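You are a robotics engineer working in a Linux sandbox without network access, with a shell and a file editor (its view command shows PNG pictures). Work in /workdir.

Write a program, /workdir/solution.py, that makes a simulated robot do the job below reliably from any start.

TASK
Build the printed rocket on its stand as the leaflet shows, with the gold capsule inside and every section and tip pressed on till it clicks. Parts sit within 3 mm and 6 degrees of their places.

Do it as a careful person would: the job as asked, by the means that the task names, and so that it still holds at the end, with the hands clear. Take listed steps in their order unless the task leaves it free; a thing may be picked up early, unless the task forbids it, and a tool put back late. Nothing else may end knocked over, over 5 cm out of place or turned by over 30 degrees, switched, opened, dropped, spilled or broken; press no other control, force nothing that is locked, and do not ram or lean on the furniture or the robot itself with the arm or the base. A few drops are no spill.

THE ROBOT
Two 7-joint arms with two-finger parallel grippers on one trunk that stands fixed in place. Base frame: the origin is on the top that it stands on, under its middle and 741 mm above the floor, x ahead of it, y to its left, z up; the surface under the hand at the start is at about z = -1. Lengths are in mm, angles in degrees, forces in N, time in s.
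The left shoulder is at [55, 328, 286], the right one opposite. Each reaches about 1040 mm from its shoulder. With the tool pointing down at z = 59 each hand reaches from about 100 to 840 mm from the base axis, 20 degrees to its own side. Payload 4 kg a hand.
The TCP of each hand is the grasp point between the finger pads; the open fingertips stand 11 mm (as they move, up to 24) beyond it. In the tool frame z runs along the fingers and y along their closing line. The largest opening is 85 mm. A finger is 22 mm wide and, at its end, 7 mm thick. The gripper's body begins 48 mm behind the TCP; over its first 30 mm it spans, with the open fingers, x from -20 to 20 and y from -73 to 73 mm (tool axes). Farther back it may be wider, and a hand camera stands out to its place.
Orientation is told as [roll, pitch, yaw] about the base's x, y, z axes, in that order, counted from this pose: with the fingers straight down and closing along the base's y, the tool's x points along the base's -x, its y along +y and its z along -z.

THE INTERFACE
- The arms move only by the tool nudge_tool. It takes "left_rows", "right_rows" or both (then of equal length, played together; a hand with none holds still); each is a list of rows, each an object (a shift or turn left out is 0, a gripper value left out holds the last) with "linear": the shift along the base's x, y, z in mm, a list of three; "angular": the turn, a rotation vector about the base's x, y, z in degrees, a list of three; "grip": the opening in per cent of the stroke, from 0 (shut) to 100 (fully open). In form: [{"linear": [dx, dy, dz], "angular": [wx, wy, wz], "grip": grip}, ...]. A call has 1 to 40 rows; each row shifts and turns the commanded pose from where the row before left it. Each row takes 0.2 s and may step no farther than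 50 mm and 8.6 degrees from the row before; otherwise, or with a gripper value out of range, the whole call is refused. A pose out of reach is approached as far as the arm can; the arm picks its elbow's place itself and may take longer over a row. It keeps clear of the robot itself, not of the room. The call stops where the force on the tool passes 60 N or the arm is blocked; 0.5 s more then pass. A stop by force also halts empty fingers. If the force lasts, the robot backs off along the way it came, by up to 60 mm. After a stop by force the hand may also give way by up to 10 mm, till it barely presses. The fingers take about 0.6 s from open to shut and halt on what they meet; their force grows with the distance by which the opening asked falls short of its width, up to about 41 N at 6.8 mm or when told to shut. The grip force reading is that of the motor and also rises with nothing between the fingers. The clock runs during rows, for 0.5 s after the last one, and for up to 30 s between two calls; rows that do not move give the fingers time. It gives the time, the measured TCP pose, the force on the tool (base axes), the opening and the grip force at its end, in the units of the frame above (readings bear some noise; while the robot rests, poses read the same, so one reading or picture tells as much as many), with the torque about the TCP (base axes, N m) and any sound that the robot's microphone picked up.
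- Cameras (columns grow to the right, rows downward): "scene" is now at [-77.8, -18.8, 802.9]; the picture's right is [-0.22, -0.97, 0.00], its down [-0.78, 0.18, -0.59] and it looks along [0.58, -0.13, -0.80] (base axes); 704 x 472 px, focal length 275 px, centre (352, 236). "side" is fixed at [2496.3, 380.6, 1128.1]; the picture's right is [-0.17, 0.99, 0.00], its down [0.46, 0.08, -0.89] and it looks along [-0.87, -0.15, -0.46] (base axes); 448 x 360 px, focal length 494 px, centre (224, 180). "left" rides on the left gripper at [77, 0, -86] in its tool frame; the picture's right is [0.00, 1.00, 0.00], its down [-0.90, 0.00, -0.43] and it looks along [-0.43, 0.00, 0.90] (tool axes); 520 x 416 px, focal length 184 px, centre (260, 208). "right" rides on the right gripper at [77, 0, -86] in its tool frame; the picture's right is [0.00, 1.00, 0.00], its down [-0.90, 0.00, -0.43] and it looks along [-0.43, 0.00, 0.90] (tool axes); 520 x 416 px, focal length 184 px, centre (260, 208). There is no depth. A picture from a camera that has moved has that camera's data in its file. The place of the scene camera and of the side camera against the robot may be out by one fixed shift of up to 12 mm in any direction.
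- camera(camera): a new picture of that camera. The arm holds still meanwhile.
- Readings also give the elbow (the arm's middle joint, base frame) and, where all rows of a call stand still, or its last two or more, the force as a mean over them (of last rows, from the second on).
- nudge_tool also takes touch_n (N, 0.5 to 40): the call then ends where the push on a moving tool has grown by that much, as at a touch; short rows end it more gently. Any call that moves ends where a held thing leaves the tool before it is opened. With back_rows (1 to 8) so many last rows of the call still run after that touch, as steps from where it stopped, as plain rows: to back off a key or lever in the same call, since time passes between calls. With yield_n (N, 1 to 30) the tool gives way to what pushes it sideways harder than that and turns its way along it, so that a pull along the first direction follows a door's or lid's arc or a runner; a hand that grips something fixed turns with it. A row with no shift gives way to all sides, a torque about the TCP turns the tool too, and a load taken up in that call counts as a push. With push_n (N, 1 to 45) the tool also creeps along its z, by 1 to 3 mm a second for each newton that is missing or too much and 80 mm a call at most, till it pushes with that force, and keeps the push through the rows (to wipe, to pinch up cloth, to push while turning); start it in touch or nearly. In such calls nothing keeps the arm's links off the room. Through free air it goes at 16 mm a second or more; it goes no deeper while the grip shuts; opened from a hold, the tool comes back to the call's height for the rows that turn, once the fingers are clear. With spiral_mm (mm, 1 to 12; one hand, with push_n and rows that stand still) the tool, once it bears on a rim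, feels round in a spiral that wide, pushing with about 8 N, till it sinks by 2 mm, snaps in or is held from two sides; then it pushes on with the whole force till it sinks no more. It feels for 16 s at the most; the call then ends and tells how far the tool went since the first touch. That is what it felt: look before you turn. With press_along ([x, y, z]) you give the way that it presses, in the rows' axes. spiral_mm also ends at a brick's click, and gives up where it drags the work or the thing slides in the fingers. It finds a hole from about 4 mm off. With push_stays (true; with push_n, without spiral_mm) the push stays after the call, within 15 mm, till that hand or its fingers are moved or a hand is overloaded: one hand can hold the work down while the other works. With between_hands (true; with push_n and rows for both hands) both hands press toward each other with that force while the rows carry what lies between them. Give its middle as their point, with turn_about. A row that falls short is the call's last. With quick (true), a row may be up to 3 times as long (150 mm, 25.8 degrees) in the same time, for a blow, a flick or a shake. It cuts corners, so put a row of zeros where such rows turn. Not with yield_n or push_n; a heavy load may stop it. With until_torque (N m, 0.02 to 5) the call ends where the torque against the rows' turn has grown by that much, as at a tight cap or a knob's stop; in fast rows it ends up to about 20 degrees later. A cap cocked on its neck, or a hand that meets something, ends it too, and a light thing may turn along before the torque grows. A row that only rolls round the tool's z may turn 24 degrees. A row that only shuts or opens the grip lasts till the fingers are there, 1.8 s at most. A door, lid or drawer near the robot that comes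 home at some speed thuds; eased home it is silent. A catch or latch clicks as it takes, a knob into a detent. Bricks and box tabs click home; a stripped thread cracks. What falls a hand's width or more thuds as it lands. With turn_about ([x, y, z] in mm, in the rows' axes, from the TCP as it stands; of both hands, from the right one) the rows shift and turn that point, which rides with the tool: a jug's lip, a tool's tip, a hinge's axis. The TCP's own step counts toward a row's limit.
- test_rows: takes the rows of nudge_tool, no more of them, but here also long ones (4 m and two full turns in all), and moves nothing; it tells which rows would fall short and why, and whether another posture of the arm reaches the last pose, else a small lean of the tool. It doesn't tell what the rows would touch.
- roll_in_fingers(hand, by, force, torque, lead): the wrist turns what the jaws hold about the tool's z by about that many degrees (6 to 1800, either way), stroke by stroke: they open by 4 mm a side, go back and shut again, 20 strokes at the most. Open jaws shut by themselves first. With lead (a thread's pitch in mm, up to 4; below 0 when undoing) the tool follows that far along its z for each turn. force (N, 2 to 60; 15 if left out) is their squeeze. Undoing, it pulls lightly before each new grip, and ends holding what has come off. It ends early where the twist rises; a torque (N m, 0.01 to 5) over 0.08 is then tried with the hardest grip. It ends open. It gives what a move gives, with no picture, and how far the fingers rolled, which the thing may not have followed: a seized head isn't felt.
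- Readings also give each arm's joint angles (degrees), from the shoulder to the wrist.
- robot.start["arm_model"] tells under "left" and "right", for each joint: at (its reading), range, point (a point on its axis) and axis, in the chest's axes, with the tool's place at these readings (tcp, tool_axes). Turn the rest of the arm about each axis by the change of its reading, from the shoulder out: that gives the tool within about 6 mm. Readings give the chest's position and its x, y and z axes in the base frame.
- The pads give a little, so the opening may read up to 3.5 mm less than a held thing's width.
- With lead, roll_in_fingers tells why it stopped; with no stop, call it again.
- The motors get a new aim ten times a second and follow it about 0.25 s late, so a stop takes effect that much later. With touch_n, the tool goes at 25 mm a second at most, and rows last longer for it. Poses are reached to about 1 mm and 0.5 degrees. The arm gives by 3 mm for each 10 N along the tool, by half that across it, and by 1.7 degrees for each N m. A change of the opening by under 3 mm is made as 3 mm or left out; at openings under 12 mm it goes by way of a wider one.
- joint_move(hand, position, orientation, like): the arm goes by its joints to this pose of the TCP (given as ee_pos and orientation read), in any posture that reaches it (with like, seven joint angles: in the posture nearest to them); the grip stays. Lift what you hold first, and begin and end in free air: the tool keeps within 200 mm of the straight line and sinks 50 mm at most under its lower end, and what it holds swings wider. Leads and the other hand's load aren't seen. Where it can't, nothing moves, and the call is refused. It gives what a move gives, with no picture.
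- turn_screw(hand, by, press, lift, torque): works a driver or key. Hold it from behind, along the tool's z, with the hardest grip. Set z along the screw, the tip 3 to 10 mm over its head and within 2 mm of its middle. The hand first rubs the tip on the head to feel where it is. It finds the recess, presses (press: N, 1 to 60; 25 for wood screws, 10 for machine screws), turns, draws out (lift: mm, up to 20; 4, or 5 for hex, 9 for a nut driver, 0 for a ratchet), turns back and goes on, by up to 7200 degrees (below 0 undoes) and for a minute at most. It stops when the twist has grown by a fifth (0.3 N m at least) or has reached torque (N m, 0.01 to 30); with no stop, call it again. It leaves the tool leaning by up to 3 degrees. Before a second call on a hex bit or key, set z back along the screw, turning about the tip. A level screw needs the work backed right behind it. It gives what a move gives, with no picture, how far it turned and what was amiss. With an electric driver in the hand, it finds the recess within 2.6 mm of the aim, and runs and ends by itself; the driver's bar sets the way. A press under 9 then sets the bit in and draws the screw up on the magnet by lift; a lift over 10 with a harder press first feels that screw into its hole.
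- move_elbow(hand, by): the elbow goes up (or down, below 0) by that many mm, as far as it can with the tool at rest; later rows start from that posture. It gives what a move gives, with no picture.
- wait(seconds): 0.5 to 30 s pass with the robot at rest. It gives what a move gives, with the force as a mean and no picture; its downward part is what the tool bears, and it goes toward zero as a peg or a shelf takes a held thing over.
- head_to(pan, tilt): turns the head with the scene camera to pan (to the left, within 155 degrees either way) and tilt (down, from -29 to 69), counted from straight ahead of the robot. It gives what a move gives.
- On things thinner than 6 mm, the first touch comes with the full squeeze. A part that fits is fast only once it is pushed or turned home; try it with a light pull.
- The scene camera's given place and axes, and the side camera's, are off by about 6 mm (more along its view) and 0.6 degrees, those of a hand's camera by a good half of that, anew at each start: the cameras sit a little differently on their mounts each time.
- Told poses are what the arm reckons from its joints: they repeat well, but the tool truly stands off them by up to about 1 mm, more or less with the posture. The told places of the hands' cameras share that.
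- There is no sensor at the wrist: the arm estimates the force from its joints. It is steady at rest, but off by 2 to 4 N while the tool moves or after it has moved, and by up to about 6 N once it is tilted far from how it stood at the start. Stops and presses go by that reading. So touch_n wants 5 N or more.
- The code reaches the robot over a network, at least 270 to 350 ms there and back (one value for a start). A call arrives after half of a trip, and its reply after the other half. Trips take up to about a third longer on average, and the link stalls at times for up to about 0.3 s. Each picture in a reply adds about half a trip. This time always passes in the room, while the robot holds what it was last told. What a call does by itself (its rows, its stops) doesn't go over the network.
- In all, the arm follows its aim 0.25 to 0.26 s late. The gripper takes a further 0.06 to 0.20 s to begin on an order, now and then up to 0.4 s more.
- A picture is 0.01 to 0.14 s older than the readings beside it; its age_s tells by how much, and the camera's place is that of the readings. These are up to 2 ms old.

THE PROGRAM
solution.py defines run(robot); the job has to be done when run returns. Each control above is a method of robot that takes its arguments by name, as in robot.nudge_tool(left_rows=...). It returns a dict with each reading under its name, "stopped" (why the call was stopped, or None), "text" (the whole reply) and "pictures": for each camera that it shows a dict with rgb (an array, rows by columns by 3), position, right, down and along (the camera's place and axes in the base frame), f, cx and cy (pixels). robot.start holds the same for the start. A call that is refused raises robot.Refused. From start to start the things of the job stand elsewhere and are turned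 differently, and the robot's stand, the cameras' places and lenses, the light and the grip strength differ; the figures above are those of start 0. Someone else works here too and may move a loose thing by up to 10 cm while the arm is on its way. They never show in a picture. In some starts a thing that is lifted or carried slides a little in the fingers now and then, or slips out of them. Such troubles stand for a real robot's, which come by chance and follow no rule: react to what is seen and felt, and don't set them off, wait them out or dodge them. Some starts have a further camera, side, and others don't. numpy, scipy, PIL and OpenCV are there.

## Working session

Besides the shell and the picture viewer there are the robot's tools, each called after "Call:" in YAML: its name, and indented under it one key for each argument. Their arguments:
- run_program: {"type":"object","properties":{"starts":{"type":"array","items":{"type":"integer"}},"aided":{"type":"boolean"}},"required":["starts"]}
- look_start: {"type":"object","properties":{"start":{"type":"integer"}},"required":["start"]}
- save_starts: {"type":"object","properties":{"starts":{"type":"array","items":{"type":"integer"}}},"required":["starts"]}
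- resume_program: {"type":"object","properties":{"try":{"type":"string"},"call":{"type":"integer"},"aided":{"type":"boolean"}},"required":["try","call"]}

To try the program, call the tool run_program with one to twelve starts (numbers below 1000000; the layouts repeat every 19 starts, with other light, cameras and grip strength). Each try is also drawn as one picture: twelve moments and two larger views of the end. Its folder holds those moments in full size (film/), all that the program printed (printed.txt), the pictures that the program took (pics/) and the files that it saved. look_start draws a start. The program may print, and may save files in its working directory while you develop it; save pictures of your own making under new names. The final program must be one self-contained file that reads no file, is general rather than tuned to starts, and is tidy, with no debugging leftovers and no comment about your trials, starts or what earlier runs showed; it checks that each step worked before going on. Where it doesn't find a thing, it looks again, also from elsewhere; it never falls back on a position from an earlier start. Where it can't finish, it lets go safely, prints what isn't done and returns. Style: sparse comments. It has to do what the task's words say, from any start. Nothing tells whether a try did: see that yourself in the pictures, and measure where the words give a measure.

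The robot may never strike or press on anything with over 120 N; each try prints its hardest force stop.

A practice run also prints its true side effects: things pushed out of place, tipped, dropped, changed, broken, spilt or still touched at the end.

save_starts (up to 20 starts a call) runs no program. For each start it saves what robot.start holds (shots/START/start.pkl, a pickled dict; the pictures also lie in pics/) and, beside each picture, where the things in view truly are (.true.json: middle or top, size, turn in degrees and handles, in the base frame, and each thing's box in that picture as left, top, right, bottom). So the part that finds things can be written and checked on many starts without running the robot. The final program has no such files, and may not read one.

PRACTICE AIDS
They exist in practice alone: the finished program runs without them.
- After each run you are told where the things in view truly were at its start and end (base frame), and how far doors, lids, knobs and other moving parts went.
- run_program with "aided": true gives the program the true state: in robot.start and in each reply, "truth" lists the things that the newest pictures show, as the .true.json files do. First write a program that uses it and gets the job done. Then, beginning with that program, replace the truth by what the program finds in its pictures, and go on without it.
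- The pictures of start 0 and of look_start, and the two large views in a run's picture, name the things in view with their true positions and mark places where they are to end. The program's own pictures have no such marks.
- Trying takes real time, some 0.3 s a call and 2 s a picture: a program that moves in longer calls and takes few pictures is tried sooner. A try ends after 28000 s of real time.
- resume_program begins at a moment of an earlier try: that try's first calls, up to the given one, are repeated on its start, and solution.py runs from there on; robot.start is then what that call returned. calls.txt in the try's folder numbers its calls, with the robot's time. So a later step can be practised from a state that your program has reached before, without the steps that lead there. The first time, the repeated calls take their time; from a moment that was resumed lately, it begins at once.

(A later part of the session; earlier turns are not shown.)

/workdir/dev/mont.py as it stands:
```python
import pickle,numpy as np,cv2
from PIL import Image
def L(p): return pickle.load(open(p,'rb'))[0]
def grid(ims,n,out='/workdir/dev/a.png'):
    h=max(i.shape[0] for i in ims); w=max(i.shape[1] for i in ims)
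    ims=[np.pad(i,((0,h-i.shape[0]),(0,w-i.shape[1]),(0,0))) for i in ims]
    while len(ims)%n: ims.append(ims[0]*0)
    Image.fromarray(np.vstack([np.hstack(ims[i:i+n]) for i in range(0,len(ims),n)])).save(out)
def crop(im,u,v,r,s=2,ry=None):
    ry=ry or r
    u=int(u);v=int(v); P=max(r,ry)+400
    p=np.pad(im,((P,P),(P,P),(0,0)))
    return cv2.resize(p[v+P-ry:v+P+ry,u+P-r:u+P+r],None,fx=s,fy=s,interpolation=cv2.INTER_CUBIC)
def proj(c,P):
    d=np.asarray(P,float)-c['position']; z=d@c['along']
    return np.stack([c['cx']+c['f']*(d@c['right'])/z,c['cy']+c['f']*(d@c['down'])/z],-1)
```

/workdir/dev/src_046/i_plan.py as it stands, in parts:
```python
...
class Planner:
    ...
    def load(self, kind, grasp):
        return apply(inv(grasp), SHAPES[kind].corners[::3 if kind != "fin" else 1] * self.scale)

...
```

View /workdir/dev/a.png

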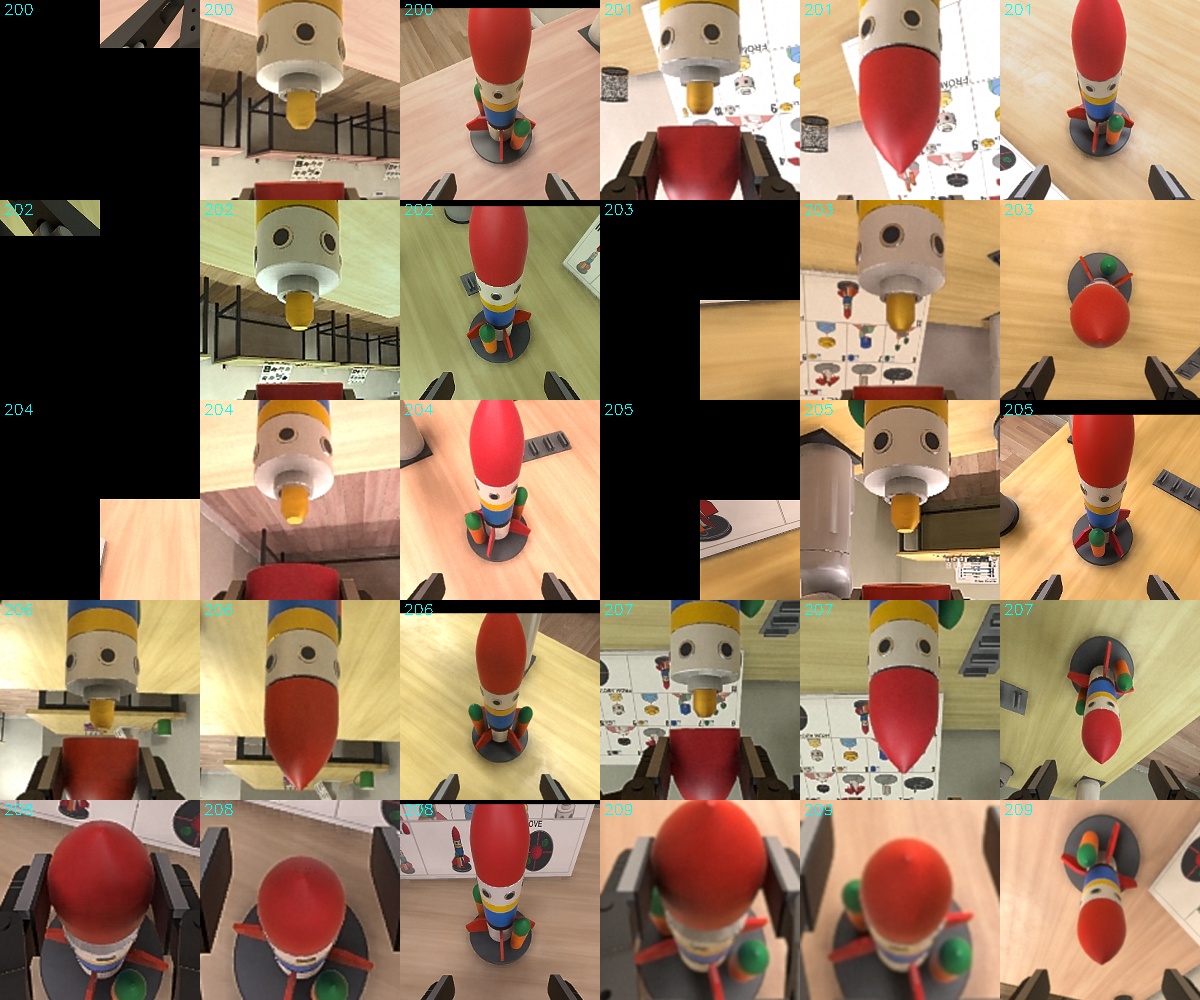

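Call:
run_program:
  starts: [210,211,212,213,214,215,216,217,218]

```text
start 210: the program ran to its end; ended at 2079 s after 952 calls; force stops 0; side effects: none; picture: runs/047_start210/film.png
truly, at the start (base frame, mm): rocket stand middle [623.0, -13.0, 20.0], turned 2.0 degrees; tail section middle [496.0, 27.0, 31.0], turned -9.0 degrees; fin middle [459.0, -179.0, 27.0], turned 28.0 degrees; fin middle [442.0, -146.0, 27.0], turned 28.0 degrees; fin middle [425.0, -113.0, 27.0], turned 28.0 degrees; fin middle [408.0, -81.0, 27.0], turned 28.0 degrees; capsule middle [572.0, 94.0, 12.0], turned -132.0 degrees; booster middle [952.0, -16.0, 37.0], turned -133.0 degrees; booster middle [873.0, -53.0, 37.0], turned 55.0 degrees; collar middle [281.0, -3.0, 11.0], turned -49.0 degrees; tank section middle [754.0, 15.0, 23.0], turned -174.0 degrees; band middle [683.0, -199.0, 11.0], turned 66.0 degrees; cabin section middle [592.0, -123.0, 18.0], turned 57.0 degrees; nose cone middle [878.0, 67.0, 21.0], turned -128.0 degrees; booster tip middle [299.0, -167.0, 10.0], turned 141.0 degrees; booster tip middle [247.0, -67.0, 10.0], turned 118.0 degrees
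truly, at the end (base frame, mm): rocket stand middle [623.0, -13.0, 20.0], turned 2.0 degrees; tail section middle [624.0, -13.0, 54.0], turned 2.0 degrees; fin middle [663.0, -11.0, 53.0], turned 2.0 degrees; fin middle [584.0, -14.0, 53.0], turned -178.0 degrees; fin middle [625.0, -52.0, 53.0], turned -88.0 degrees; fin middle [622.0, 27.0, 53.0], turned 92.0 degrees; capsule middle [623.0, -12.0, 186.0], turned -111.0 degrees; booster middle [595.0, -43.0, 60.0], turned -130.0 degrees; booster middle [652.0, 18.0, 60.0], turned 73.0 degrees; collar middle [624.0, -13.0, 89.0], turned -105.0 degrees; tank section middle [624.0, -13.0, 115.0], turned -172.0 degrees; band middle [624.0, -13.0, 142.0], turned 98.0 degrees; cabin section middle [624.0, -13.0, 163.0], turned 63.0 degrees; nose cone middle [624.0, -13.0, 203.0], turned 122.0 degrees; booster tip middle [652.0, 18.0, 105.0], turned -45.0 degrees; booster tip middle [595.0, -43.0, 105.0], turned -99.0 degrees
collar: it slipped out of the fingers
collar: what seems to be the collar cannot be got hold of
collar: the collar is not where it seemed to be
The rocket is built.

start 211: the program ran to its end; ended at 992 s after 487 calls; force stops 0; side effects: none; picture: runs/047_start211/film.png
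truly, at the start (base frame, mm): rocket stand middle [546.0, -171.0, 10.0], turned 66.0 degrees; tail section middle [374.0, -207.0, 20.0], turned -174.0 degrees; fin middle [297.0, -125.0, 17.0], turned 23.0 degrees; fin middle [282.0, -88.0, 17.0], turned 23.0 degrees; fin middle [266.0, -51.0, 17.0], turned 23.0 degrees; fin middle [250.0, -15.0, 17.0], turned 23.0 degrees; capsule middle [700.0, -136.0, 3.0], turned 74.0 degrees; booster middle [930.0, -69.0, 25.0], turned -161.0 degrees; booster middle [853.0, -12.0, 25.0], turned 83.0 degrees; collar middle [700.0, -9.0, 2.0], turned 100.0 degrees; tank section middle [796.0, -44.0, 13.0], turned 122.0 degrees; band middle [398.0, 42.0, 2.0], turned 13.0 degrees; cabin section middle [607.0, -37.0, 8.0], turned -125.0 degrees; nose cone middle [861.0, -196.0, 11.0], turned 37.0 degrees; booster tip middle [508.0, -37.0, 1.0], turned 171.0 degrees; booster tip middle [254.0, 159.0, 1.0], turned 131.0 degrees
truly, at the end (base frame, mm): rocket stand middle [546.0, -171.0, 10.0], turned 65.0 degrees; tail section middle [546.0, -171.0, 41.0], turned 155.0 degrees; fin middle [578.0, -186.0, 40.0], turned -25.0 degrees; fin middle [531.0, -203.0, 39.0], turned -115.0 degrees; fin middle [561.0, -138.0, 40.0], turned 65.0 degrees; fin middle [514.0, -156.0, 39.0], turned 155.0 degrees; capsule middle [546.0, -171.0, 159.0], turned 64.0 degrees; booster middle [533.0, -136.0, 46.0], turned -66.0 degrees; booster middle [558.0, -206.0, 46.0], turned 162.0 degrees; collar middle [546.0, -171.0, 72.0], turned 91.0 degrees; tank section middle [546.0, -171.0, 96.0], turned -173.0 degrees; band middle [546.0, -171.0, 120.0], turned -42.0 degrees; cabin section middle [546.0, -171.0, 139.0], turned -149.0 degrees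; nose cone middle [546.0, -171.0, 175.0], turned -2.0 degrees; booster tip middle [533.0, -136.0, 86.0], turned 122.0 degrees; booster tip middle [558.0, -206.0, 86.0], turned -89.0 degrees
The rocket is built.

start 212: the program ran to its end; ended at 941 s after 482 calls; force stops 0; side effects: none; picture: runs/047_start212/film.png
truly, at the start (base frame, mm): rocket stand middle [495.0, -110.0, 10.0], turned 31.0 degrees; tail section middle [108.0, -36.0, 20.0], turned -100.0 degrees; fin middle [335.0, -84.0, 17.0], turned -2.0 degrees; fin middle [336.0, -45.0, 17.0], turned -2.0 degrees; fin middle [337.0, -6.0, 17.0], turned -2.0 degrees; fin middle [339.0, 33.0, 17.0], turned -2.0 degrees; booster middle [712.0, -77.0, 25.0], turned -21.0 degrees; booster middle [890.0, -1.0, 25.0], turned -122.0 degrees; collar middle [258.0, 77.0, 2.0], turned -170.0 degrees; tank section middle [637.0, 1.0, 13.0], turned -118.0 degrees; band middle [558.0, 25.0, 2.0], turned -132.0 degrees; cabin section middle [737.0, 58.0, 8.0], turned -169.0 degrees; nose cone middle [780.0, 207.0, 11.0], turned 4.0 degrees; booster tip middle [206.0, -80.0, 1.0], turned 154.0 degrees; booster tip middle [397.0, -257.0, 1.0], turned 115.0 degrees; leaflet middle [429.0, 238.0, 122.0], turned 0.0 degrees
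truly, at the end (base frame, mm): rocket stand middle [495.0, -109.0, 10.0], turned 31.0 degrees; tail section middle [496.0, -109.0, 41.0], turned -150.0 degrees; fin middle [526.0, -91.0, 40.0], turned 30.0 degrees; fin middle [465.0, -127.0, 40.0], turned -150.0 degrees; fin middle [514.0, -140.0, 40.0], turned -60.0 degrees; fin middle [477.0, -78.0, 40.0], turned 120.0 degrees; booster middle [486.0, -146.0, 47.0], turned -4.0 degrees; booster middle [505.0, -73.0, 47.0], turned 134.0 degrees; collar middle [496.0, -109.0, 72.0], turned 130.0 degrees; tank section middle [496.0, -109.0, 97.0], turned -102.0 degrees; band middle [496.0, -109.0, 121.0], turned -162.0 degrees; cabin section middle [496.0, -109.0, 140.0], turned -168.0 degrees; nose cone middle [496.0, -109.0, 176.0], turned 0.0 degrees; booster tip middle [505.0, -73.0, 87.0], turned 93.0 degrees; booster tip middle [486.0, -146.0, 87.0], turned -70.0 degrees; leaflet middle [429.0, 238.0, 122.0], turned 0.0 degrees
The rocket is built.

start 213: the program ran to its end; ended at 1093 s after 524 calls; force stops 0; side effects: none; picture: runs/047_start213/film.png
truly, at the start (base frame, mm): rocket stand middle [613.0, 149.0, 19.0], turned 3.0 degrees; tail section middle [454.0, -46.0, 30.0], turned -54.0 degrees; fin middle [304.0, -131.0, 26.0], turned 13.0 degrees; fin middle [296.0, -94.0, 26.0], turned 13.0 degrees; fin middle [287.0, -57.0, 26.0], turned 13.0 degrees; fin middle [279.0, -20.0, 26.0], turned 13.0 degrees; capsule middle [577.0, -74.0, 12.0], turned -33.0 degrees; booster middle [808.0, 295.0, 36.0], turned -105.0 degrees; booster middle [728.0, 69.0, 36.0], turned -90.0 degrees; collar middle [403.0, 176.0, 10.0], turned 176.0 degrees; tank section middle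 [488.0, 194.0, 23.0], turned -74.0 degrees; band middle [792.0, 73.0, 10.0], turned -29.0 degrees; cabin section middle [726.0, -35.0, 17.0], turned -119.0 degrees; nose cone middle [746.0, 141.0, 21.0], turned -85.0 degrees; booster tip middle [460.0, -112.0, 9.0], turned 61.0 degrees; booster tip middle [458.0, 58.0, 9.0], turned -110.0 degrees
truly, at the end (base frame, mm): rocket stand middle [614.0, 150.0, 19.0], turned 3.0 degrees; tail section middle [614.0, 150.0, 53.0], turned -177.0 degrees; fin middle [617.0, 111.0, 51.0], turned -87.0 degrees; fin middle [576.0, 148.0, 51.0], turned -177.0 degrees; fin middle [653.0, 152.0, 51.0], turned 3.0 degrees; fin middle [612.0, 189.0, 51.0], turned 93.0 degrees; booster middle [641.0, 180.0, 59.0], turned -145.0 degrees; booster middle [587.0, 119.0, 59.0], turned -72.0 degrees; collar middle [614.0, 150.0, 86.0], turned 163.0 degrees; tank section middle [614.0, 150.0, 112.0], turned -40.0 degrees; band middle [614.0, 150.0, 138.0], turned -27.0 degrees; cabin section middle [614.0, 150.0, 159.0], turned -101.0 degrees; nose cone middle [614.0, 150.0, 198.0], turned -133.0 degrees; booster tip middle [641.0, 180.0, 102.0], turned -135.0 degrees; booster tip middle [587.0, 119.0, 102.0], turned 180.0 degrees; leaflet middle [533.0, 374.0, 133.0], turned -2.0 degrees
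The rocket is built.

start 214: the program ran to its end; ended at 1002 s after 512 calls; force stops 0; side effects: none; picture: runs/047_start214/film.png
truly, at the start (base frame, mm): rocket stand middle [395.0, -86.0, 13.0], turned -96.0 degrees; tail section middle [308.0, -277.0, 23.0], turned 80.0 degrees; fin middle [235.0, -119.0, 19.0], turned 0.0 degrees; fin middle [235.0, -84.0, 19.0], turned 0.0 degrees; fin middle [235.0, -49.0, 19.0], turned 0.0 degrees; fin middle [235.0, -13.0, 19.0], turned 0.0 degrees; capsule middle [750.0, -338.0, 5.0], turned 117.0 degrees; booster middle [498.0, -27.0, 29.0], turned 158.0 degrees; booster middle [596.0, -331.0, 29.0], turned -46.0 degrees; collar middle [98.0, -134.0, 4.0], turned -60.0 degrees; tank section middle [327.0, -208.0, 16.0], turned -17.0 degrees; band middle [562.0, -69.0, 4.0], turned 43.0 degrees; cabin section middle [668.0, -52.0, 11.0], turned 136.0 degrees; nose cone middle [553.0, -156.0, 14.0], turned -160.0 degrees; booster tip middle [232.0, -239.0, 2.0], turned -49.0 degrees; booster tip middle [120.0, -54.0, 2.0], turned -177.0 degrees
truly, at the end (base frame, mm): rocket stand middle [395.0, -85.0, 13.0], turned -96.0 degrees; tail section middle [395.0, -85.0, 47.0], turned 84.0 degrees; fin middle [356.0, -81.0, 45.0], turned 174.0 degrees; fin middle [398.0, -46.0, 45.0], turned 84.0 degrees; fin middle [433.0, -89.0, 45.0], turned -6.0 degrees; fin middle [391.0, -124.0, 45.0], turned -96.0 degrees; capsule middle [395.0, -85.0, 177.0], turned -150.0 degrees; booster middle [421.0, -116.0, 53.0], turned 77.0 degrees; booster middle [369.0, -54.0, 53.0], turned -52.0 degrees; collar middle [395.0, -85.0, 81.0], turned -66.0 degrees; tank section middle [395.0, -85.0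, 107.0], turned -68.0 degrees; band middle [395.0, -85.0, 133.0], turned 37.0 degrees; cabin section middle [395.0, -85.0, 154.0], turned -154.0 degrees; nose cone middle [395.0, -85.0, 194.0], turned -141.0 degrees; booster tip middle [421.0, -116.0, 96.0], turned -54.0 degrees; booster tip middle [369.0, -53.0, 96.0], turned 172.0 degrees
capsule: it slipped out of the fingers
The rocket is built.

start 215: the program ran to its end; ended at 1131 s after 560 calls; force stops 0; side effects: none; picture: runs/047_start215/film.png
truly, at the start (base frame, mm): rocket stand middle [568.0, -46.0, 16.0], turned -123.0 degrees; tail section middle [239.0, 112.0, 26.0], turned -14.0 degrees; fin middle [258.0, -84.0, 23.0], turned 2.0 degrees; fin middle [257.0, -47.0, 23.0], turned 2.0 degrees; fin middle [256.0, -10.0, 23.0], turned 2.0 degrees; fin middle [254.0, 27.0, 23.0], turned 2.0 degrees; capsule middle [705.0, -133.0, 9.0], turned -14.0 degrees; booster middle [503.0, -201.0, 31.0], turned -154.0 degrees; booster middle [826.0, -87.0, 31.0], turned -62.0 degrees; collar middle [408.0, -86.0, 7.0], turned -164.0 degrees; tank section middle [426.0, -172.0, 19.0], turned -144.0 degrees; band middle [892.0, -132.0, 7.0], turned 61.0 degrees; cabin section middle [707.0, -212.0, 14.0], turned -166.0 degrees; nose cone middle [704.0, 7.0, 17.0], turned 83.0 degrees; booster tip middle [581.0, 65.0, 6.0], turned -108.0 degrees; booster tip middle [448.0, 57.0, 6.0], turned 162.0 degrees
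truly, at the end (base frame, mm): rocket stand middle [568.0, -45.0, 16.0], turned -123.0 degrees; tail section middle [568.0, -45.0, 48.0], turned -32.0 degrees; fin middle [599.0, -65.0, 46.0], turned -32.0 degrees; fin middle [549.0, -76.0, 46.0], turned -122.0 degrees; fin middle [588.0, -14.0, 46.0], turned 58.0 degrees; fin middle [537.0, -25.0, 46.0], turned 148.0 degrees; capsule middle [568.0, -45.0, 170.0], turned -16.0 degrees; booster middle [560.0, -8.0, 53.0], turned -51.0 degrees; booster middle [576.0, -83.0, 53.0], turned 25.0 degrees; collar middle [568.0, -45.0, 79.0], turned -137.0 degrees; tank section middle [568.0, -45.0, 104.0], turned -116.0 degrees; band middle [568.0, -45.0, 129.0], turned 59.0 degrees; cabin section middle [568.0, -45.0, 149.0], turned -139.0 degrees; nose cone middle [568.0, -45.0, 186.0], turned -168.0 degrees; booster tip middle [560.0, -8.0, 94.0], turned 166.0 degrees; booster tip middle [576.0, -83.0, 95.0], turned -88.0 degrees
The rocket is built.

start 216: the program ran to its end; ended at 1086 s after 533 calls; force stops 0; side effects: none; picture: runs/047_start216/film.png
truly, at the start (base frame, mm): rocket stand middle [420.0, 75.0, 14.0], turned 174.0 degrees; tail section middle [93.0, -39.0, 23.0], turned 146.0 degrees; fin middle [262.0, -54.0, 20.0], turned -15.0 degrees; fin middle [273.0, -16.0, 20.0], turned -15.0 degrees; fin middle [283.0, 23.0, 20.0], turned -15.0 degrees; fin middle [293.0, 62.0, 20.0], turned -15.0 degrees; capsule middle [510.0, -40.0, 7.0], turned 90.0 degrees; booster middle [660.0, 200.0, 28.0], turned 98.0 degrees; booster middle [738.0, 104.0, 28.0], turned -25.0 degrees; collar middle [527.0, -99.0, 6.0], turned -54.0 degrees; tank section middle [629.0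, -18.0, 16.0], turned 112.0 degrees; band middle [649.0, 98.0, 6.0], turned -67.0 degrees; cabin section middle [588.0, -172.0, 12.0], turned 144.0 degrees; nose cone middle [809.0, -30.0, 15.0], turned 61.0 degrees; booster tip middle [447.0, -66.0, 5.0], turned -45.0 degrees; booster tip middle [484.0, -176.0, 5.0], turned -56.0 degrees
truly, at the end (base frame, mm): rocket stand middle [420.0, 76.0, 14.0], turned 174.0 degrees; tail section middle [421.0, 76.0, 44.0], turned 84.0 degrees; fin middle [386.0, 79.0, 42.0], turned 174.0 degrees; fin middle [417.0, 41.0, 42.0], turned -96.0 degrees; fin middle [424.0, 110.0, 42.0], turned 84.0 degrees; fin middle [455.0, 73.0, 42.0], turned -6.0 degrees; capsule middle [420.0, 75.0, 158.0], turned 99.0 degrees; booster middle [392.0, 52.0, 49.0], turned 107.0 degrees; booster middle [448.0, 99.0, 49.0], turned -152.0 degrees; collar middle [421.0, 76.0, 74.0], turned -45.0 degrees; tank section middle [421.0, 76.0, 97.0], turned 131.0 degrees; band middle [421.0, 76.0, 120.0], turned -42.0 degrees; cabin section middle [421.0, 76.0, 139.0], turned 153.0 degrees; nose cone middle [421.0, 76.0, 174.0], turned 75.0 degrees; booster tip middle [392.0, 52.0, 87.0], turned 175.0 degrees; booster tip middle [448.0, 99.0, 89.0], turned -128.0 degrees
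The rocket is built.

start 217: the program ran to its end; ended at 1054 s after 498 calls; force stops 0; side effects: none; picture: runs/047_start217/film.png
truly, at the start (base frame, mm): rocket stand middle [524.0, 26.0, 16.0], turned 107.0 degrees; tail section middle [364.0, 68.0, 26.0], turned -142.0 degrees; fin middle [274.0, -31.0, 22.0], turned 26.0 degrees; fin middle [259.0, 0.0, 22.0], turned 26.0 degrees; fin middle [243.0, 32.0, 22.0], turned 26.0 degrees; fin middle [227.0, 63.0, 22.0], turned 26.0 degrees; capsule middle [724.0, -205.0, 9.0], turned 105.0 degrees; booster middle [794.0, -114.0, 31.0], turned -35.0 degrees; booster middle [661.0, -28.0, 31.0], turned -137.0 degrees; collar middle [370.0, -260.0, 7.0], turned -82.0 degrees; tank section middle [647.0, -223.0, 19.0], turned -144.0 degrees; band middle [824.0, -42.0, 7.0], turned 67.0 degrees; cabin section middle [368.0, -72.0, 14.0], turned -137.0 degrees; nose cone middle [567.0, -122.0, 17.0], turned -113.0 degrees; booster tip middle [132.0, -132.0, 6.0], turned 83.0 degrees; booster tip middle [164.0, 26.0, 6.0], turned -6.0 degrees
truly, at the end (base frame, mm): rocket stand middle [524.0, 27.0, 16.0], turned 107.0 degrees; tail section middle [524.0, 27.0, 48.0], turned -73.0 degrees; fin middle [489.0, 16.0, 46.0], turned -163.0 degrees; fin middle [559.0, 38.0, 46.0], turned 17.0 degrees; fin middle [535.0, -8.0, 46.0], turned -73.0 degrees; fin middle [513.0, 62.0, 46.0], turned 107.0 degrees; capsule middle [523.0, 27.0, 170.0], turned 107.0 degrees; booster middle [490.0, 45.0, 53.0], turned -77.0 degrees; booster middle [557.0, 9.0, 53.0], turned -84.0 degrees; collar middle [524.0, 27.0, 79.0], turned -65.0 degrees; tank section middle [524.0, 27.0, 104.0], turned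 -97.0 degrees; band middle [524.0, 27.0, 129.0], turned 85.0 degrees; cabin section middle [524.0, 27.0, 149.0], turned -104.0 degrees; nose cone middle [524.0, 27.0, 186.0], turned -143.0 degrees; booster tip middle [558.0, 9.0, 94.0], turned -69.0 degrees; booster tip middle [490.0, 45.0, 94.0], turned 164.0 degrees
fin: it slipped out of the fingers
The rocket is built.

start 218: the program ran to its end; ended at 1024 s after 512 calls; force stops 0; side effects: none; picture: runs/047_start218/film.png
truly, at the start (base frame, mm): rocket stand middle [457.0, -4.0, 13.0], turned -83.0 degrees; tail section middle [283.0, -237.0, 23.0], turned -12.0 degrees; fin middle [352.0, -58.0, 20.0], turned 31.0 degrees; fin middle [334.0, -27.0, 20.0], turned 31.0 degrees; fin middle [315.0, 4.0, 20.0], turned 31.0 degrees; fin middle [297.0, 35.0, 20.0], turned 31.0 degrees; booster middle [453.0, 151.0, 28.0], turned 1.0 degrees; booster middle [842.0, 19.0, 28.0], turned -177.0 degrees; collar middle [394.0, 128.0, 5.0], turned -157.0 degrees; tank section middle [589.0, 62.0, 16.0], turned 142.0 degrees; band middle [667.0, -96.0, 5.0], turned -111.0 degrees; cabin section middle [780.0, 66.0, 11.0], turned -165.0 degrees; nose cone middle [745.0, -6.0, 14.0], turned -68.0 degrees; booster tip middle [518.0, 130.0, 4.0], turned 27.0 degrees; booster tip middle [314.0, -122.0, 4.0], turned 167.0 degrees; leaflet middle [484.0, 315.0, 134.0], turned 14.0 degrees
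truly, at the end (base frame, mm): rocket stand middle [459.0, -3.0, 13.0], turned -83.0 degrees; tail section middle [459.0, -3.0, 44.0], turned -83.0 degrees; fin middle [455.0, 33.0, 43.0], turned 97.0 degrees; fin middle [463.0, -39.0, 43.0], turned -83.0 degrees; fin middle [423.0, -7.0, 43.0], turned -173.0 degrees; booster middle [429.0, 20.0, 50.0], turned -38.0 degrees; booster middle [488.0, -26.0, 50.0], turned -81.0 degrees; collar middle [459.0, -3.0, 76.0], turned -165.0 degrees; tank section middle [459.0, -3.0, 100.0], turned 104.0 degrees; band middle [459.0, -3.0, 124.0], turned -59.0 degrees; cabin section middle [459.0, -3.0, 143.0], turned -175.0 degrees; nose cone middle [459.0, -3.0, 180.0], turned 66.0 degrees; booster tip middle [488.0, -26.0, 91.0], turned -41.0 degrees; booster tip middle [429.0, 20.0, 90.0], turned -161.0 degrees; leaflet middle [484.0, 315.0, 134.0], turned 14.0 degrees
The rocket is built.
```

```bash
cd /workdir/dev; cat > e.py <<'EOF'
import glob,json,numpy as np,cv2
from PIL import Image
from mont import *
def pics(s): return sorted(glob.glob(f'/workdir/runs/04[67]_start{s}/pics/*.png'),key=lambda f:int(f.split('/')[-1].split('_')[0]))
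def cut(f,P,half,label):
    c={k:np.array(v) for k,v in json.load(open(f[:-3]+'json')).items()};P=np.array(P,float);uv=proj(c,P);d=(P-c['position'])@c['along']
    if d<20 or (uv<0).any() or (uv>(520,416)).any(): return None
    im=cv2.resize(crop(np.array(Image.open(f).convert('RGB')),*uv,int(half*c['f']/d),1),(200,200),interpolation=cv2.INTER_CUBIC)
    cv2.putText(im,label,(3,14),0,.5,(0,255,255),1);return im
ims=[]
for s,p in {209:(696,85,185),212:(496,-109,160),213:(614,150,181),218:(459,-3,164)}.items():
    row=[i for f in pics(s)[-16:-3] for i in [cut(f,p,50,str(s))] if i is not None][-6:];ims+=row+[row[0]*0]*(6-len(row))
ims+=[cut(f,(459,-3,70),110,'218') for f in pics(218)[-3:]]
ims+=[cut(f,(448,99,78),40,'216 tip') for f in pics(216)[-3:]]
grid(ims,6)
EOF
python3 e.py; grep -h -A14 "pick tip" ../runs/045_start6[0-4]/trace.txt | grep -E "push|HEARD" | sed -E 's/ +/ /g; s/ op .*//' | cut -c1-110 | head -40
```

```text
[238] push -> 19 sunk 2.2 off [0.1 0.1] at [ 495.5 -163.2 94.1] F [-1.7 0.6 -0.7]
[244] HEARD snap [-1.5, 0.8, 17.7]
[245] push -> 36 sunk 3.1 off [ 0.5 -0.3] at [ 495.9 -163.6 91. ] F [-1. 0.1 -0.3]
[270] push -> 19 sunk 2.5 off [-0.3 0.6] at [493.4 -52.7 88.3] F [-1.9 -3. 0.6]
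[275] HEARD snap [-1.4, -1.6, 13.3]
[244] push -> 19 sunk 2.6 off [-0.1 -0.4] at [570.8 110.3 110.9] F [1.1 1.7 1.9]
[250] HEARD snap [3.4, 1.4, 21.1]
[251] push -> 36 sunk 3.6 off [-0.1 0. ] at [570.8 110.7 107.3] F [4.2 0.4 1.6]
[280] push -> 19 sunk 3.6 off [-0.5 -0.2] at [624.8 170.5 111. ] F [2.4 0.5 4.2]
[286] HEARD snap [3.5, 1.6, 21.4]
[287] push -> 36 sunk 3.3 off [-0.2 -0.3] at [625.1 170.4 107.7] F [1.7 1.2 3.7]
[398] HEARD snap [0.1, -1.8, 14.6]
[399] push -> 19 sunk 4.9 off [-0.2 0.2] at [351. -41.4 96.1] F [ 0.9 -0.3 3.4]
[400] push -> 36 sunk 0.0 off [-0.2 0.1] at [351. -41.5 96.1] F [ 1. -0.5 2.6]
[447] push -> 19 sunk 2.2 off [ 0. -0.4] at [ 433.8 -134.6 100.1] F [2.2 1.2 0.9]
[247] push -> 19 sunk 2.6 off [-0.2 -0.2] at [ 580.6 -101. 102.5] F [2.5 0.9 0.6]
[253] HEARD snap [4.7, 1.0, 17.5]
[254] push -> 36 sunk 3.2 off [ 0.3 -0.8] at [ 581.1 -101.6 99.3] F [ 1.8 -0.4 -1.1]
[311] push -> 19 sunk 1.9 off [ 0.3 -0.5] at [536.4 -2. 97.3] F [ 0.9 -0.7 1.6]
[266] push -> 19 sunk 2.5 off [-0.1 -0. ] at [371.6 53.8 95.2] F [1.1 1.2 1.4]
[270] HEARD snap [0.3, 0.5, 14.0]
[297] push -> 19 sunk 2.3 off [-0.1 -0.2] at [432.6 86.4 95.5] F [1.4 4.6 0. ]
[303] HEARD snap [1.4, 4.9, 20.0]
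[304] push -> 36 sunk 3.6 off [-0.2 0.1] at [432.5 86.7 91.9] F [1.4 4.6 1.2]
```

View /workdir/dev/a.png

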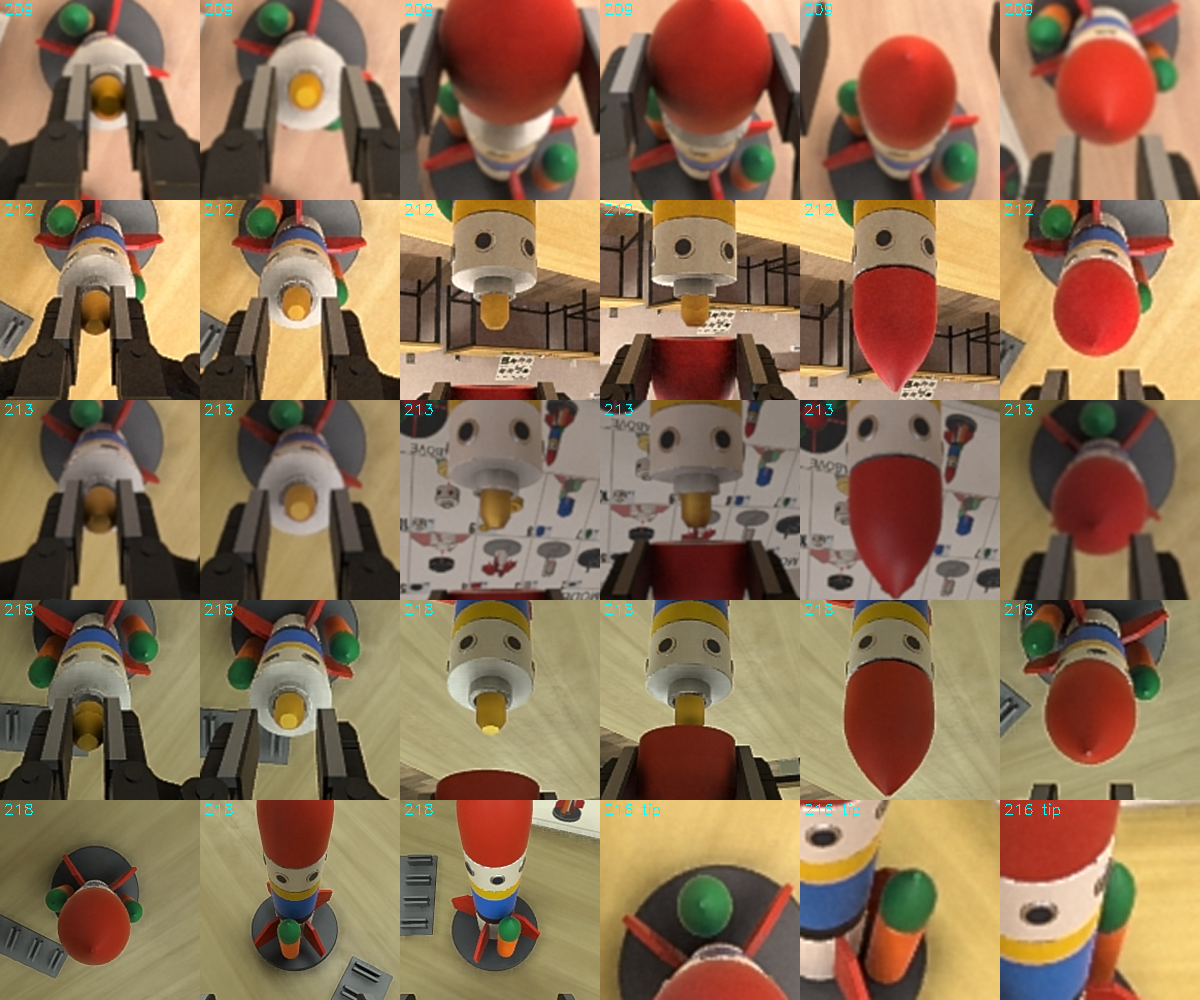

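```bash
cd /workdir && md5sum solution.py && wc -l solution.py && ls && ls dev/src
```

```text
1ef2489eedf10063ebdaf826e5e0c1ee  solution.py
2051 solution.py
dev
pics
runs
shots
solution.py
start0
a_base.py
b_shape.py
c_parts.py
d_fit.py
e_arm.py
f_space.py
g_rig.py
h_scene.py
i_plan.py
j_job.py
```

```bash
cd /workdir && cat dev/src/g_rig.py; ls runs | tail -30
```

```text
# ---------------------------------------------------------------- moving the robot

def tool_axes(yaw, lean=0.0):
    """Fingers down, closing level; a lean above zero points them toward the camera's side and raises it."""
    return rot(Z, yaw) @ rot(Y, lean) @ TOOL_DOWN


def spine(arm, q):
    """Points along the middle of the upper arm (7), the forearm (7) and the wrist and hand (6)."""
    p = arm.chain(q)[0]
    return np.concatenate([np.linspace(p[..., a, :], p[..., b, :], n, axis=-2)[..., skip:, :]
                           for a, b, n, skip in ((1, 3, 9, 2), (3, 5, 8, 1), (5, 7, 7, 1))], -2)


class Router:
    """Finds straight lines in joint space from start to goal along which clearance(postures) stays above zero."""

    def __init__(self, arm, start, goal, clearance, random):
        self.arm, self.start, self.goal, self.clearance, self.random = arm, start, goal, clearance, random
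        self.nodes, self.checked = [start, goal], {}
        self.least = np.minimum(clearance(np.array(self.nodes)) - 2, 0)

    def clear(self, q):
        nearness = np.clip(1 - norm(q[:, None] - self.nodes[:2]) / 90, 0, 1)
        return (self.clearance(q) >= (self.least * nearness).min(1)).all()

    @staticmethod
    def steps(a, b):
        return np.linspace(a, b, int(norm(a - b) / 3) + 2)

    def free(self, i, j):
        if (i, j) not in self.checked:
            q = self.steps(self.nodes[i], self.nodes[j])
            self.checked[i, j] = self.checked[j, i] = self.clear(q[::5]) and self.clear(q)
        return self.checked[i, j]

    def raised(self, spread):
        """Postures near the direct line with the tool lifted and drawn toward the middle of the table."""
        for t, rise, pull in itertools.product((0, 0.3, 0.5, 0.7, 1), (0, 40, 80, 150), (0, 0.25)):
            q = self.random.normal(self.start + t * (self.goal - self.start), spread)
            T = self.arm.tool(q)
            q = self.arm.solve(q, shifted(T, (1 + spread / 30) * (rise * Z + pull * (350 * X - T[:3, 3]) * (1, 1, 0))))
            if q is not None and min(norm(self.nodes - q)) > 1 and self.clear(q[None]):
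                yield q

    def grow(self, tree, toward):
        branch = tree[norm([b[-1] for b in tree] - toward).argmin()]
        q = self.steps(branch[-1], toward)
        for part in np.array_split(q[1:], len(q) // 8 + 1):
            if not self.clear(part):
                return False
            branch = [*branch, part[-1]]
            tree.append(branch)
        return True

    def explored(self):
        """Postures along a way on which two random trees, grown from its ends, have met."""
        trees = [[self.start]], [[self.goal]]
        for t, spread in self.random.uniform((0, 10), (1, 80), (1200, 2)):
            a, b = sorted(trees, key=len)
            count = len(a)
            self.grow(a, self.random.normal(self.start + t * (self.goal - self.start), spread))
            if len(a) > count and self.grow(b, a[-1][-1]):
                yield from a[-1][1:] + b[-1][1:-1]
                return

    def find(self):
        for more in ((), *map(self.raised, (0, 5, 10, 20)), self.explored(), self.explored()):
            self.nodes.extend(more)
            cost = norm(np.array(self.nodes)[:, None] - self.nodes) + 25
            for _ in range(1500):
                for edge in (e for e in self.checked if not self.checked[e]):
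                    cost[edge] = np.inf
                before = dijkstra(cost, indices=1, return_predecessors=True)[1]
                if before[0] < 0:
                    break
                path = [0]
                while path[-1] != 1:
                    path.append(before[path[-1]])
                if all(self.free(i, j) for i, j in zip(path, path[1:])):
                    return [self.nodes[i] for i in path[1:]]
        return None


class Rig:
    """The robot's controls, with collision-checked travel."""

    SPOKES = unit([(x, y, z) for x in (-1, 0, 1) for y in (-1, 0, 1) for z in (-1, 0) if x or y or z] + [Z])
    RADII = np.array([70] * 16 + [88, 88, 68, 40])

    def __init__(self, robot):
        self.robot, self.last = robot, robot.start
        chest = np.array(robot.start["chest position"])
        self.arms = {h: Arm(robot.start["arm_model"][h], chest) for h in HANDS}
        self.mounts, self.gains = {}, dict.fromkeys(HANDS, 1.0)
        for h in HANDS:
            model, picture = robot.start["arm_model"][h], robot.start["pictures"][h]
            tool = pose(model["tcp"] + chest, from_rotvec(to_rotvec(np.array(model["tool_axes"]).T)))
            self.mounts[h] = inv(tool) @ self.camera_pose(picture)
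            self.gains[h] = Sight(self.mounts).white_balance(self.view(h, picture))
        self.random = np.random.default_rng(0)
        self.snapped, self.parked, self.held_width, self.tried = False, {}, None, []
        self.aims, self.dead_ends = {h: self.tool(h) for h in HANDS}, {h: [] for h in HANDS}

    @staticmethod
    def camera_pose(picture):
        return pose(picture["position"], from_rotvec(to_rotvec(np.array([picture[k] for k in ("right", "down", "along")]).T)))

    def joints(self, hand):
        return np.array(self.last[hand + "_joint angles"])

    def tool(self, hand):
        turn = Rotation.from_euler("xyz", self.last[hand + "_orientation"], degrees=True)
        return pose(self.last[hand + "_ee_pos"], turn.as_matrix() @ TOOL_DOWN)

    def opening(self, hand):
        return float(np.clip(self.last[hand + "_opening"], 0, 85))

    def force(self, hand):
        return np.array(self.last.get(hand + "_mean force", self.last[hand + "_contact_force"]))

    def view(self, hand, picture):
        return View(hand, picture, self.camera_pose(picture) @ inv(self.mounts[hand]), self.opening(hand), self.gains[hand])

    def look(self, hand):
        return self.view(hand, self.robot.camera(camera=hand)["pictures"][hand])

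    def note(self, hand, reply, aim):
        """Takes in a move's reply; gives why the move was cut short, or None."""
        self.last = reply
        stopped = reply["stopped"] or next((line for line in reply["text"].split("\n") if line.startswith("stopped")), None)
        self.aims[hand] = self.tool(hand) if stopped else aim
        self.snapped |= any(word in str(reply.get("heard", "")) for word in ("snap", "click"))
        if self.held_width and (self.opening(hand) < 0.5 * self.held_width or "left the tool" in str(stopped)):
            self.held_width = None
            raise Failed("it slipped out of the fingers")
        return stopped

    def line(self, hand, T, step=30.0, settle=0, ease=0, **options):
        """A straight move to the tool pose T; ease sets a slow start and settle adds rows of rest."""
        start = self.aims[hand]
        shift, turn = T[:3, 3] - start[:3, 3], to_rotvec(T[:3, :3] @ start[:3, :3].T)
        n = int(np.clip(np.ceil((1 + ease) * max(norm(shift) / step, norm(turn) / 7)), 1, 40 - settle))
        rows = [{"linear": (shift * k).tolist(), "angular": (turn * k).tolist()}
                for k in np.diff(np.linspace(0, 1, n + 1) ** (1 + ease))]
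        return self.note(hand, self.robot.nudge_tool(**{hand + "_rows": rows + [{}] * settle}, **options), T)

    def shift(self, hand, by, step=30.0, **options):
        return self.line(hand, shifted(self.aims[hand], by), step, **options)

    def grip(self, hand, opening):
        rows = [{"grip": min(100.0, opening / 0.85)}]
        self.note(hand, self.robot.nudge_tool(**{hand + "_rows": rows}), self.aims[hand])

    def give(self, hand):
        """The matrix that takes a force on the tool to the distance by which the arm yields."""
        points, axes, R = self.arms[hand].chain(self.joints(hand))
        levers = np.cross(axes, points[7] - points[:7])
        return R @ np.diag([0.15, 0.15, 0.3]) @ R.T + 5e-7 * levers.T @ levers

    def lower(self, hand, T, step=2.0, touch=6):
        """Goes gently down to the tool pose T, feeling twice at a touch; gives the height by which it falls short."""
        for _ in range(2):
            if not self.line(hand, T, step, settle=1, touch_n=touch):
                break
        return self.tool(hand)[2, 3] - T[2, 3]

    def push(self, hand, along, most, unloaded):
        """Pushes down on the upright through the tool pose along, harder and harder, till it clicks; gives how far it sank."""
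        height = self.tool(hand)[2, 3]
        for force in [*np.linspace(0, most, int(most / 5) + 2)[1:], most]:
            now, aim = self.tool(hand), self.aims[hand]
            shift = 0.55 * (along - now)[:3, 3] * (1, 1, 0) - self.give(hand) @ (force * Z + unloaded - self.force(hand))
            if self.snapped or self.line(hand, pose(aim[:3, 3] + shift, (along @ inv(now) @ aim)[:3, :3]), 3, settle=3):
                break
        self.line(hand, shifted(along, (self.tool(hand) - along)[2, 3] * Z), 6, settle=1)
        return height - self.tool(hand)[2, 3]

    def unload(self, hand):
        if norm((self.tool(hand) - self.aims[hand])[:3, 3]) > 1.3:
            self.line(hand, self.tool(hand), 6, settle=1)

    def other_spine(self, hand, parked):
        other = HANDS[hand == "right"]
        return spine(self.arms[other], self.parked[other] if parked and other in self.parked else self.joints(other))

    def arm_clearance(self, hand, q, space, parked=True):
        """Room left (mm) between the arm in postures q and the table's things, the walls and the robot itself."""
        arm = self.arms[hand]
        line = spine(arm, q)
        skin = (line[:, :17, None] + 52 * self.SPOKES).reshape(len(q), -1, 3)
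        column = np.linspace(arm.shoulder * (1, 1, 0), arm.shoulder, 5)
        own = np.concatenate([line[:, :5], np.broadcast_to(column, (len(q), 5, 3))], 1)
        return np.min([space.above(skin, 3) - 8, space.within(skin),
                       ((norm(line[:, :, None] - self.other_spine(hand, parked)) - self.RADII).min(2) - self.RADII).min(1),
                       (norm(line[:, 15:, None] - own[:, None]).min(2) - self.RADII[15:]).min(1) - 48], 0)

    def posture(self, hand, T, space, lift=0.0, leeway=0):
        """The cost of the best way to hold the tool at T and to raise it by lift, and that raised posture."""
        arm, top = self.arms[hand], shifted(T, lift * Z)
        q, raised = arm.postures(T), arm.postures(top)
        if not len(q) or not len(raised):
            return np.inf, None
        margin = np.minimum(arm.margin(q), arm.margin(raised))
        now = self.joints(hand)
        keep = (margin > 5 - 2 * leeway) & (abs(q - raised).max(1) < 75)
        keep &= (q[:, 1] * now[1] > 0) & ((now[1] > 0) | (q[:, 2] * now[2] >= 0))
        keep &= abs((q - now)[:, 0] - (q - now)[:, 2]) < 180
        for end in self.dead_ends[hand]:
            keep &= abs(raised - end).max(1) > 30
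        if not keep.any():
            return np.inf, None
        q, margin = q[keep], margin[keep]
        room = np.minimum(self.arm_clearance(hand, q, space), self.arm_clearance(hand, raised[keep], space))
        cost = (np.maximum(0, 25 - margin) + 0.1 * abs(np.tile(arm.SWIVELS, 4))[keep] + 0.06 * abs(q[:, 4])
                + 0.6 * np.maximum(0, 18 - abs(q[:, 5])) + 0.25 * np.maximum(0, 25 - room) + 1e3 * (room < -5 - 10 * leeway)
                + 0.04 * abs(q - now).max(1) + 0.04 * abs(q - now)[:, 2])
        for i in np.argsort(cost)[:3]:
            low = arm.solve(q[i], T) if cost[i] < 1e3 else None
            high = None if low is None else arm.solve(low, top)
            if high is not None:
                both = np.array([low, high])
                if arm.margin(both).min() > 6 - 2 * leeway and self.arm_clearance(hand, both, space).min() > -10 * leeway:
                    return cost[i], high
        return np.inf, None

    def clearance(self, hand, q, space, load):
        points, _, R = self.arms[hand].chain(q)
        skin = points[:, 7:] + load @ np.swapaxes(R, 1, 2)
        return np.min([self.arm_clearance(hand, q, space, False), space.headroom(skin), space.within(skin[:, ::3]),
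                       10 * (self.arms[hand].margin(q) - 3)], 0)

    def swing(self, hand, q, splits=5):
        """One straight line in joint space, in pieces short enough for the robot to keep to it; tells whether it got there."""
        start, T = self.joints(hand), self.arms[hand].tool(q)
        track = self.arms[hand].chain(np.linspace(start, q, 12))[0][:, 7]
        size, sink = abs(q - start).max(), track[[0, -1], 2].min() - track[:, 2].min()
        if size < 95 and sink < 30 and norm(track - np.linspace(track[0], track[-1], 12)).max() < 130:
            angles = Rotation.from_matrix(T[:3, :3] @ TOOL_DOWN.T).as_euler("xyz", degrees=True)
            try:
                stopped = self.note(hand, self.robot.joint_move(hand=hand, position=T[:3, 3].tolist(),
                                                                orientation=angles.tolist(), like=q.tolist()), T)
            except self.robot.Refused:
                stopped = self.line(hand, T) if size < 10 else False
            if stopped:
                raise Failed(stopped)
            if stopped is None:
                return True
        return splits > 0 and all(self.swing(hand, end, splits - 1) for end in ((start + q) / 2, q))

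    def travel(self, hand, goal, space, held=()):
        load = np.vstack([*hand_points(round(self.opening(hand))), *held])
        clearance = functools.partial(self.clearance, hand, space=space, load=load)
        route = Router(self.arms[hand], self.joints(hand), goal, clearance, self.random).find()
        if not route or not all(self.swing(hand, q) for q in route):
            self.dead_ends[hand].append(goal)
            raise Failed(f"no free way for the {hand} arm")

    def duck(self, hand):
        """Draws a high elbow straight in toward the middle, from under whatever juts out of a wall."""
        arm, q, highest = self.arms[hand], self.joints(hand), Space.CEILING - 55
        T, elbow = arm.tool(q), arm.chain(q)[0][3]
        if elbow[2] > highest + 3:
            options = np.vstack([arm.postures(shifted(T, d)) for d in lattice(range(-40, 81, 20), range(-60, 61, 20), [0])])
            e = arm.chain(options)[0][:, 3]
            bad = (e[:, 2] > highest) | (abs(e[:, 1]) > abs(elbow[1])) | (options[:, 1] * q[1] < 0) | (arm.margin(options) < 5)
            cost = abs(e[:, 0] - elbow[0]) + 0.5 * abs(options - q).max(1) + 1e3 * bad
            if cost.min() < 100:
                self.swing(hand, options[cost.argmin()])
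044_start58
045_start54
045_start59
045_start60
045_start61
045_start62
045_start63
045_start64
045_start65
045_start66
045_start67
046_start200
046_start201
046_start202
046_start203
046_start204
046_start205
046_start206
046_start207
046_start208
046_start209
047_start210
047_start211
047_start212
047_start213
047_start214
047_start215
047_start216
047_start217
047_start218
```

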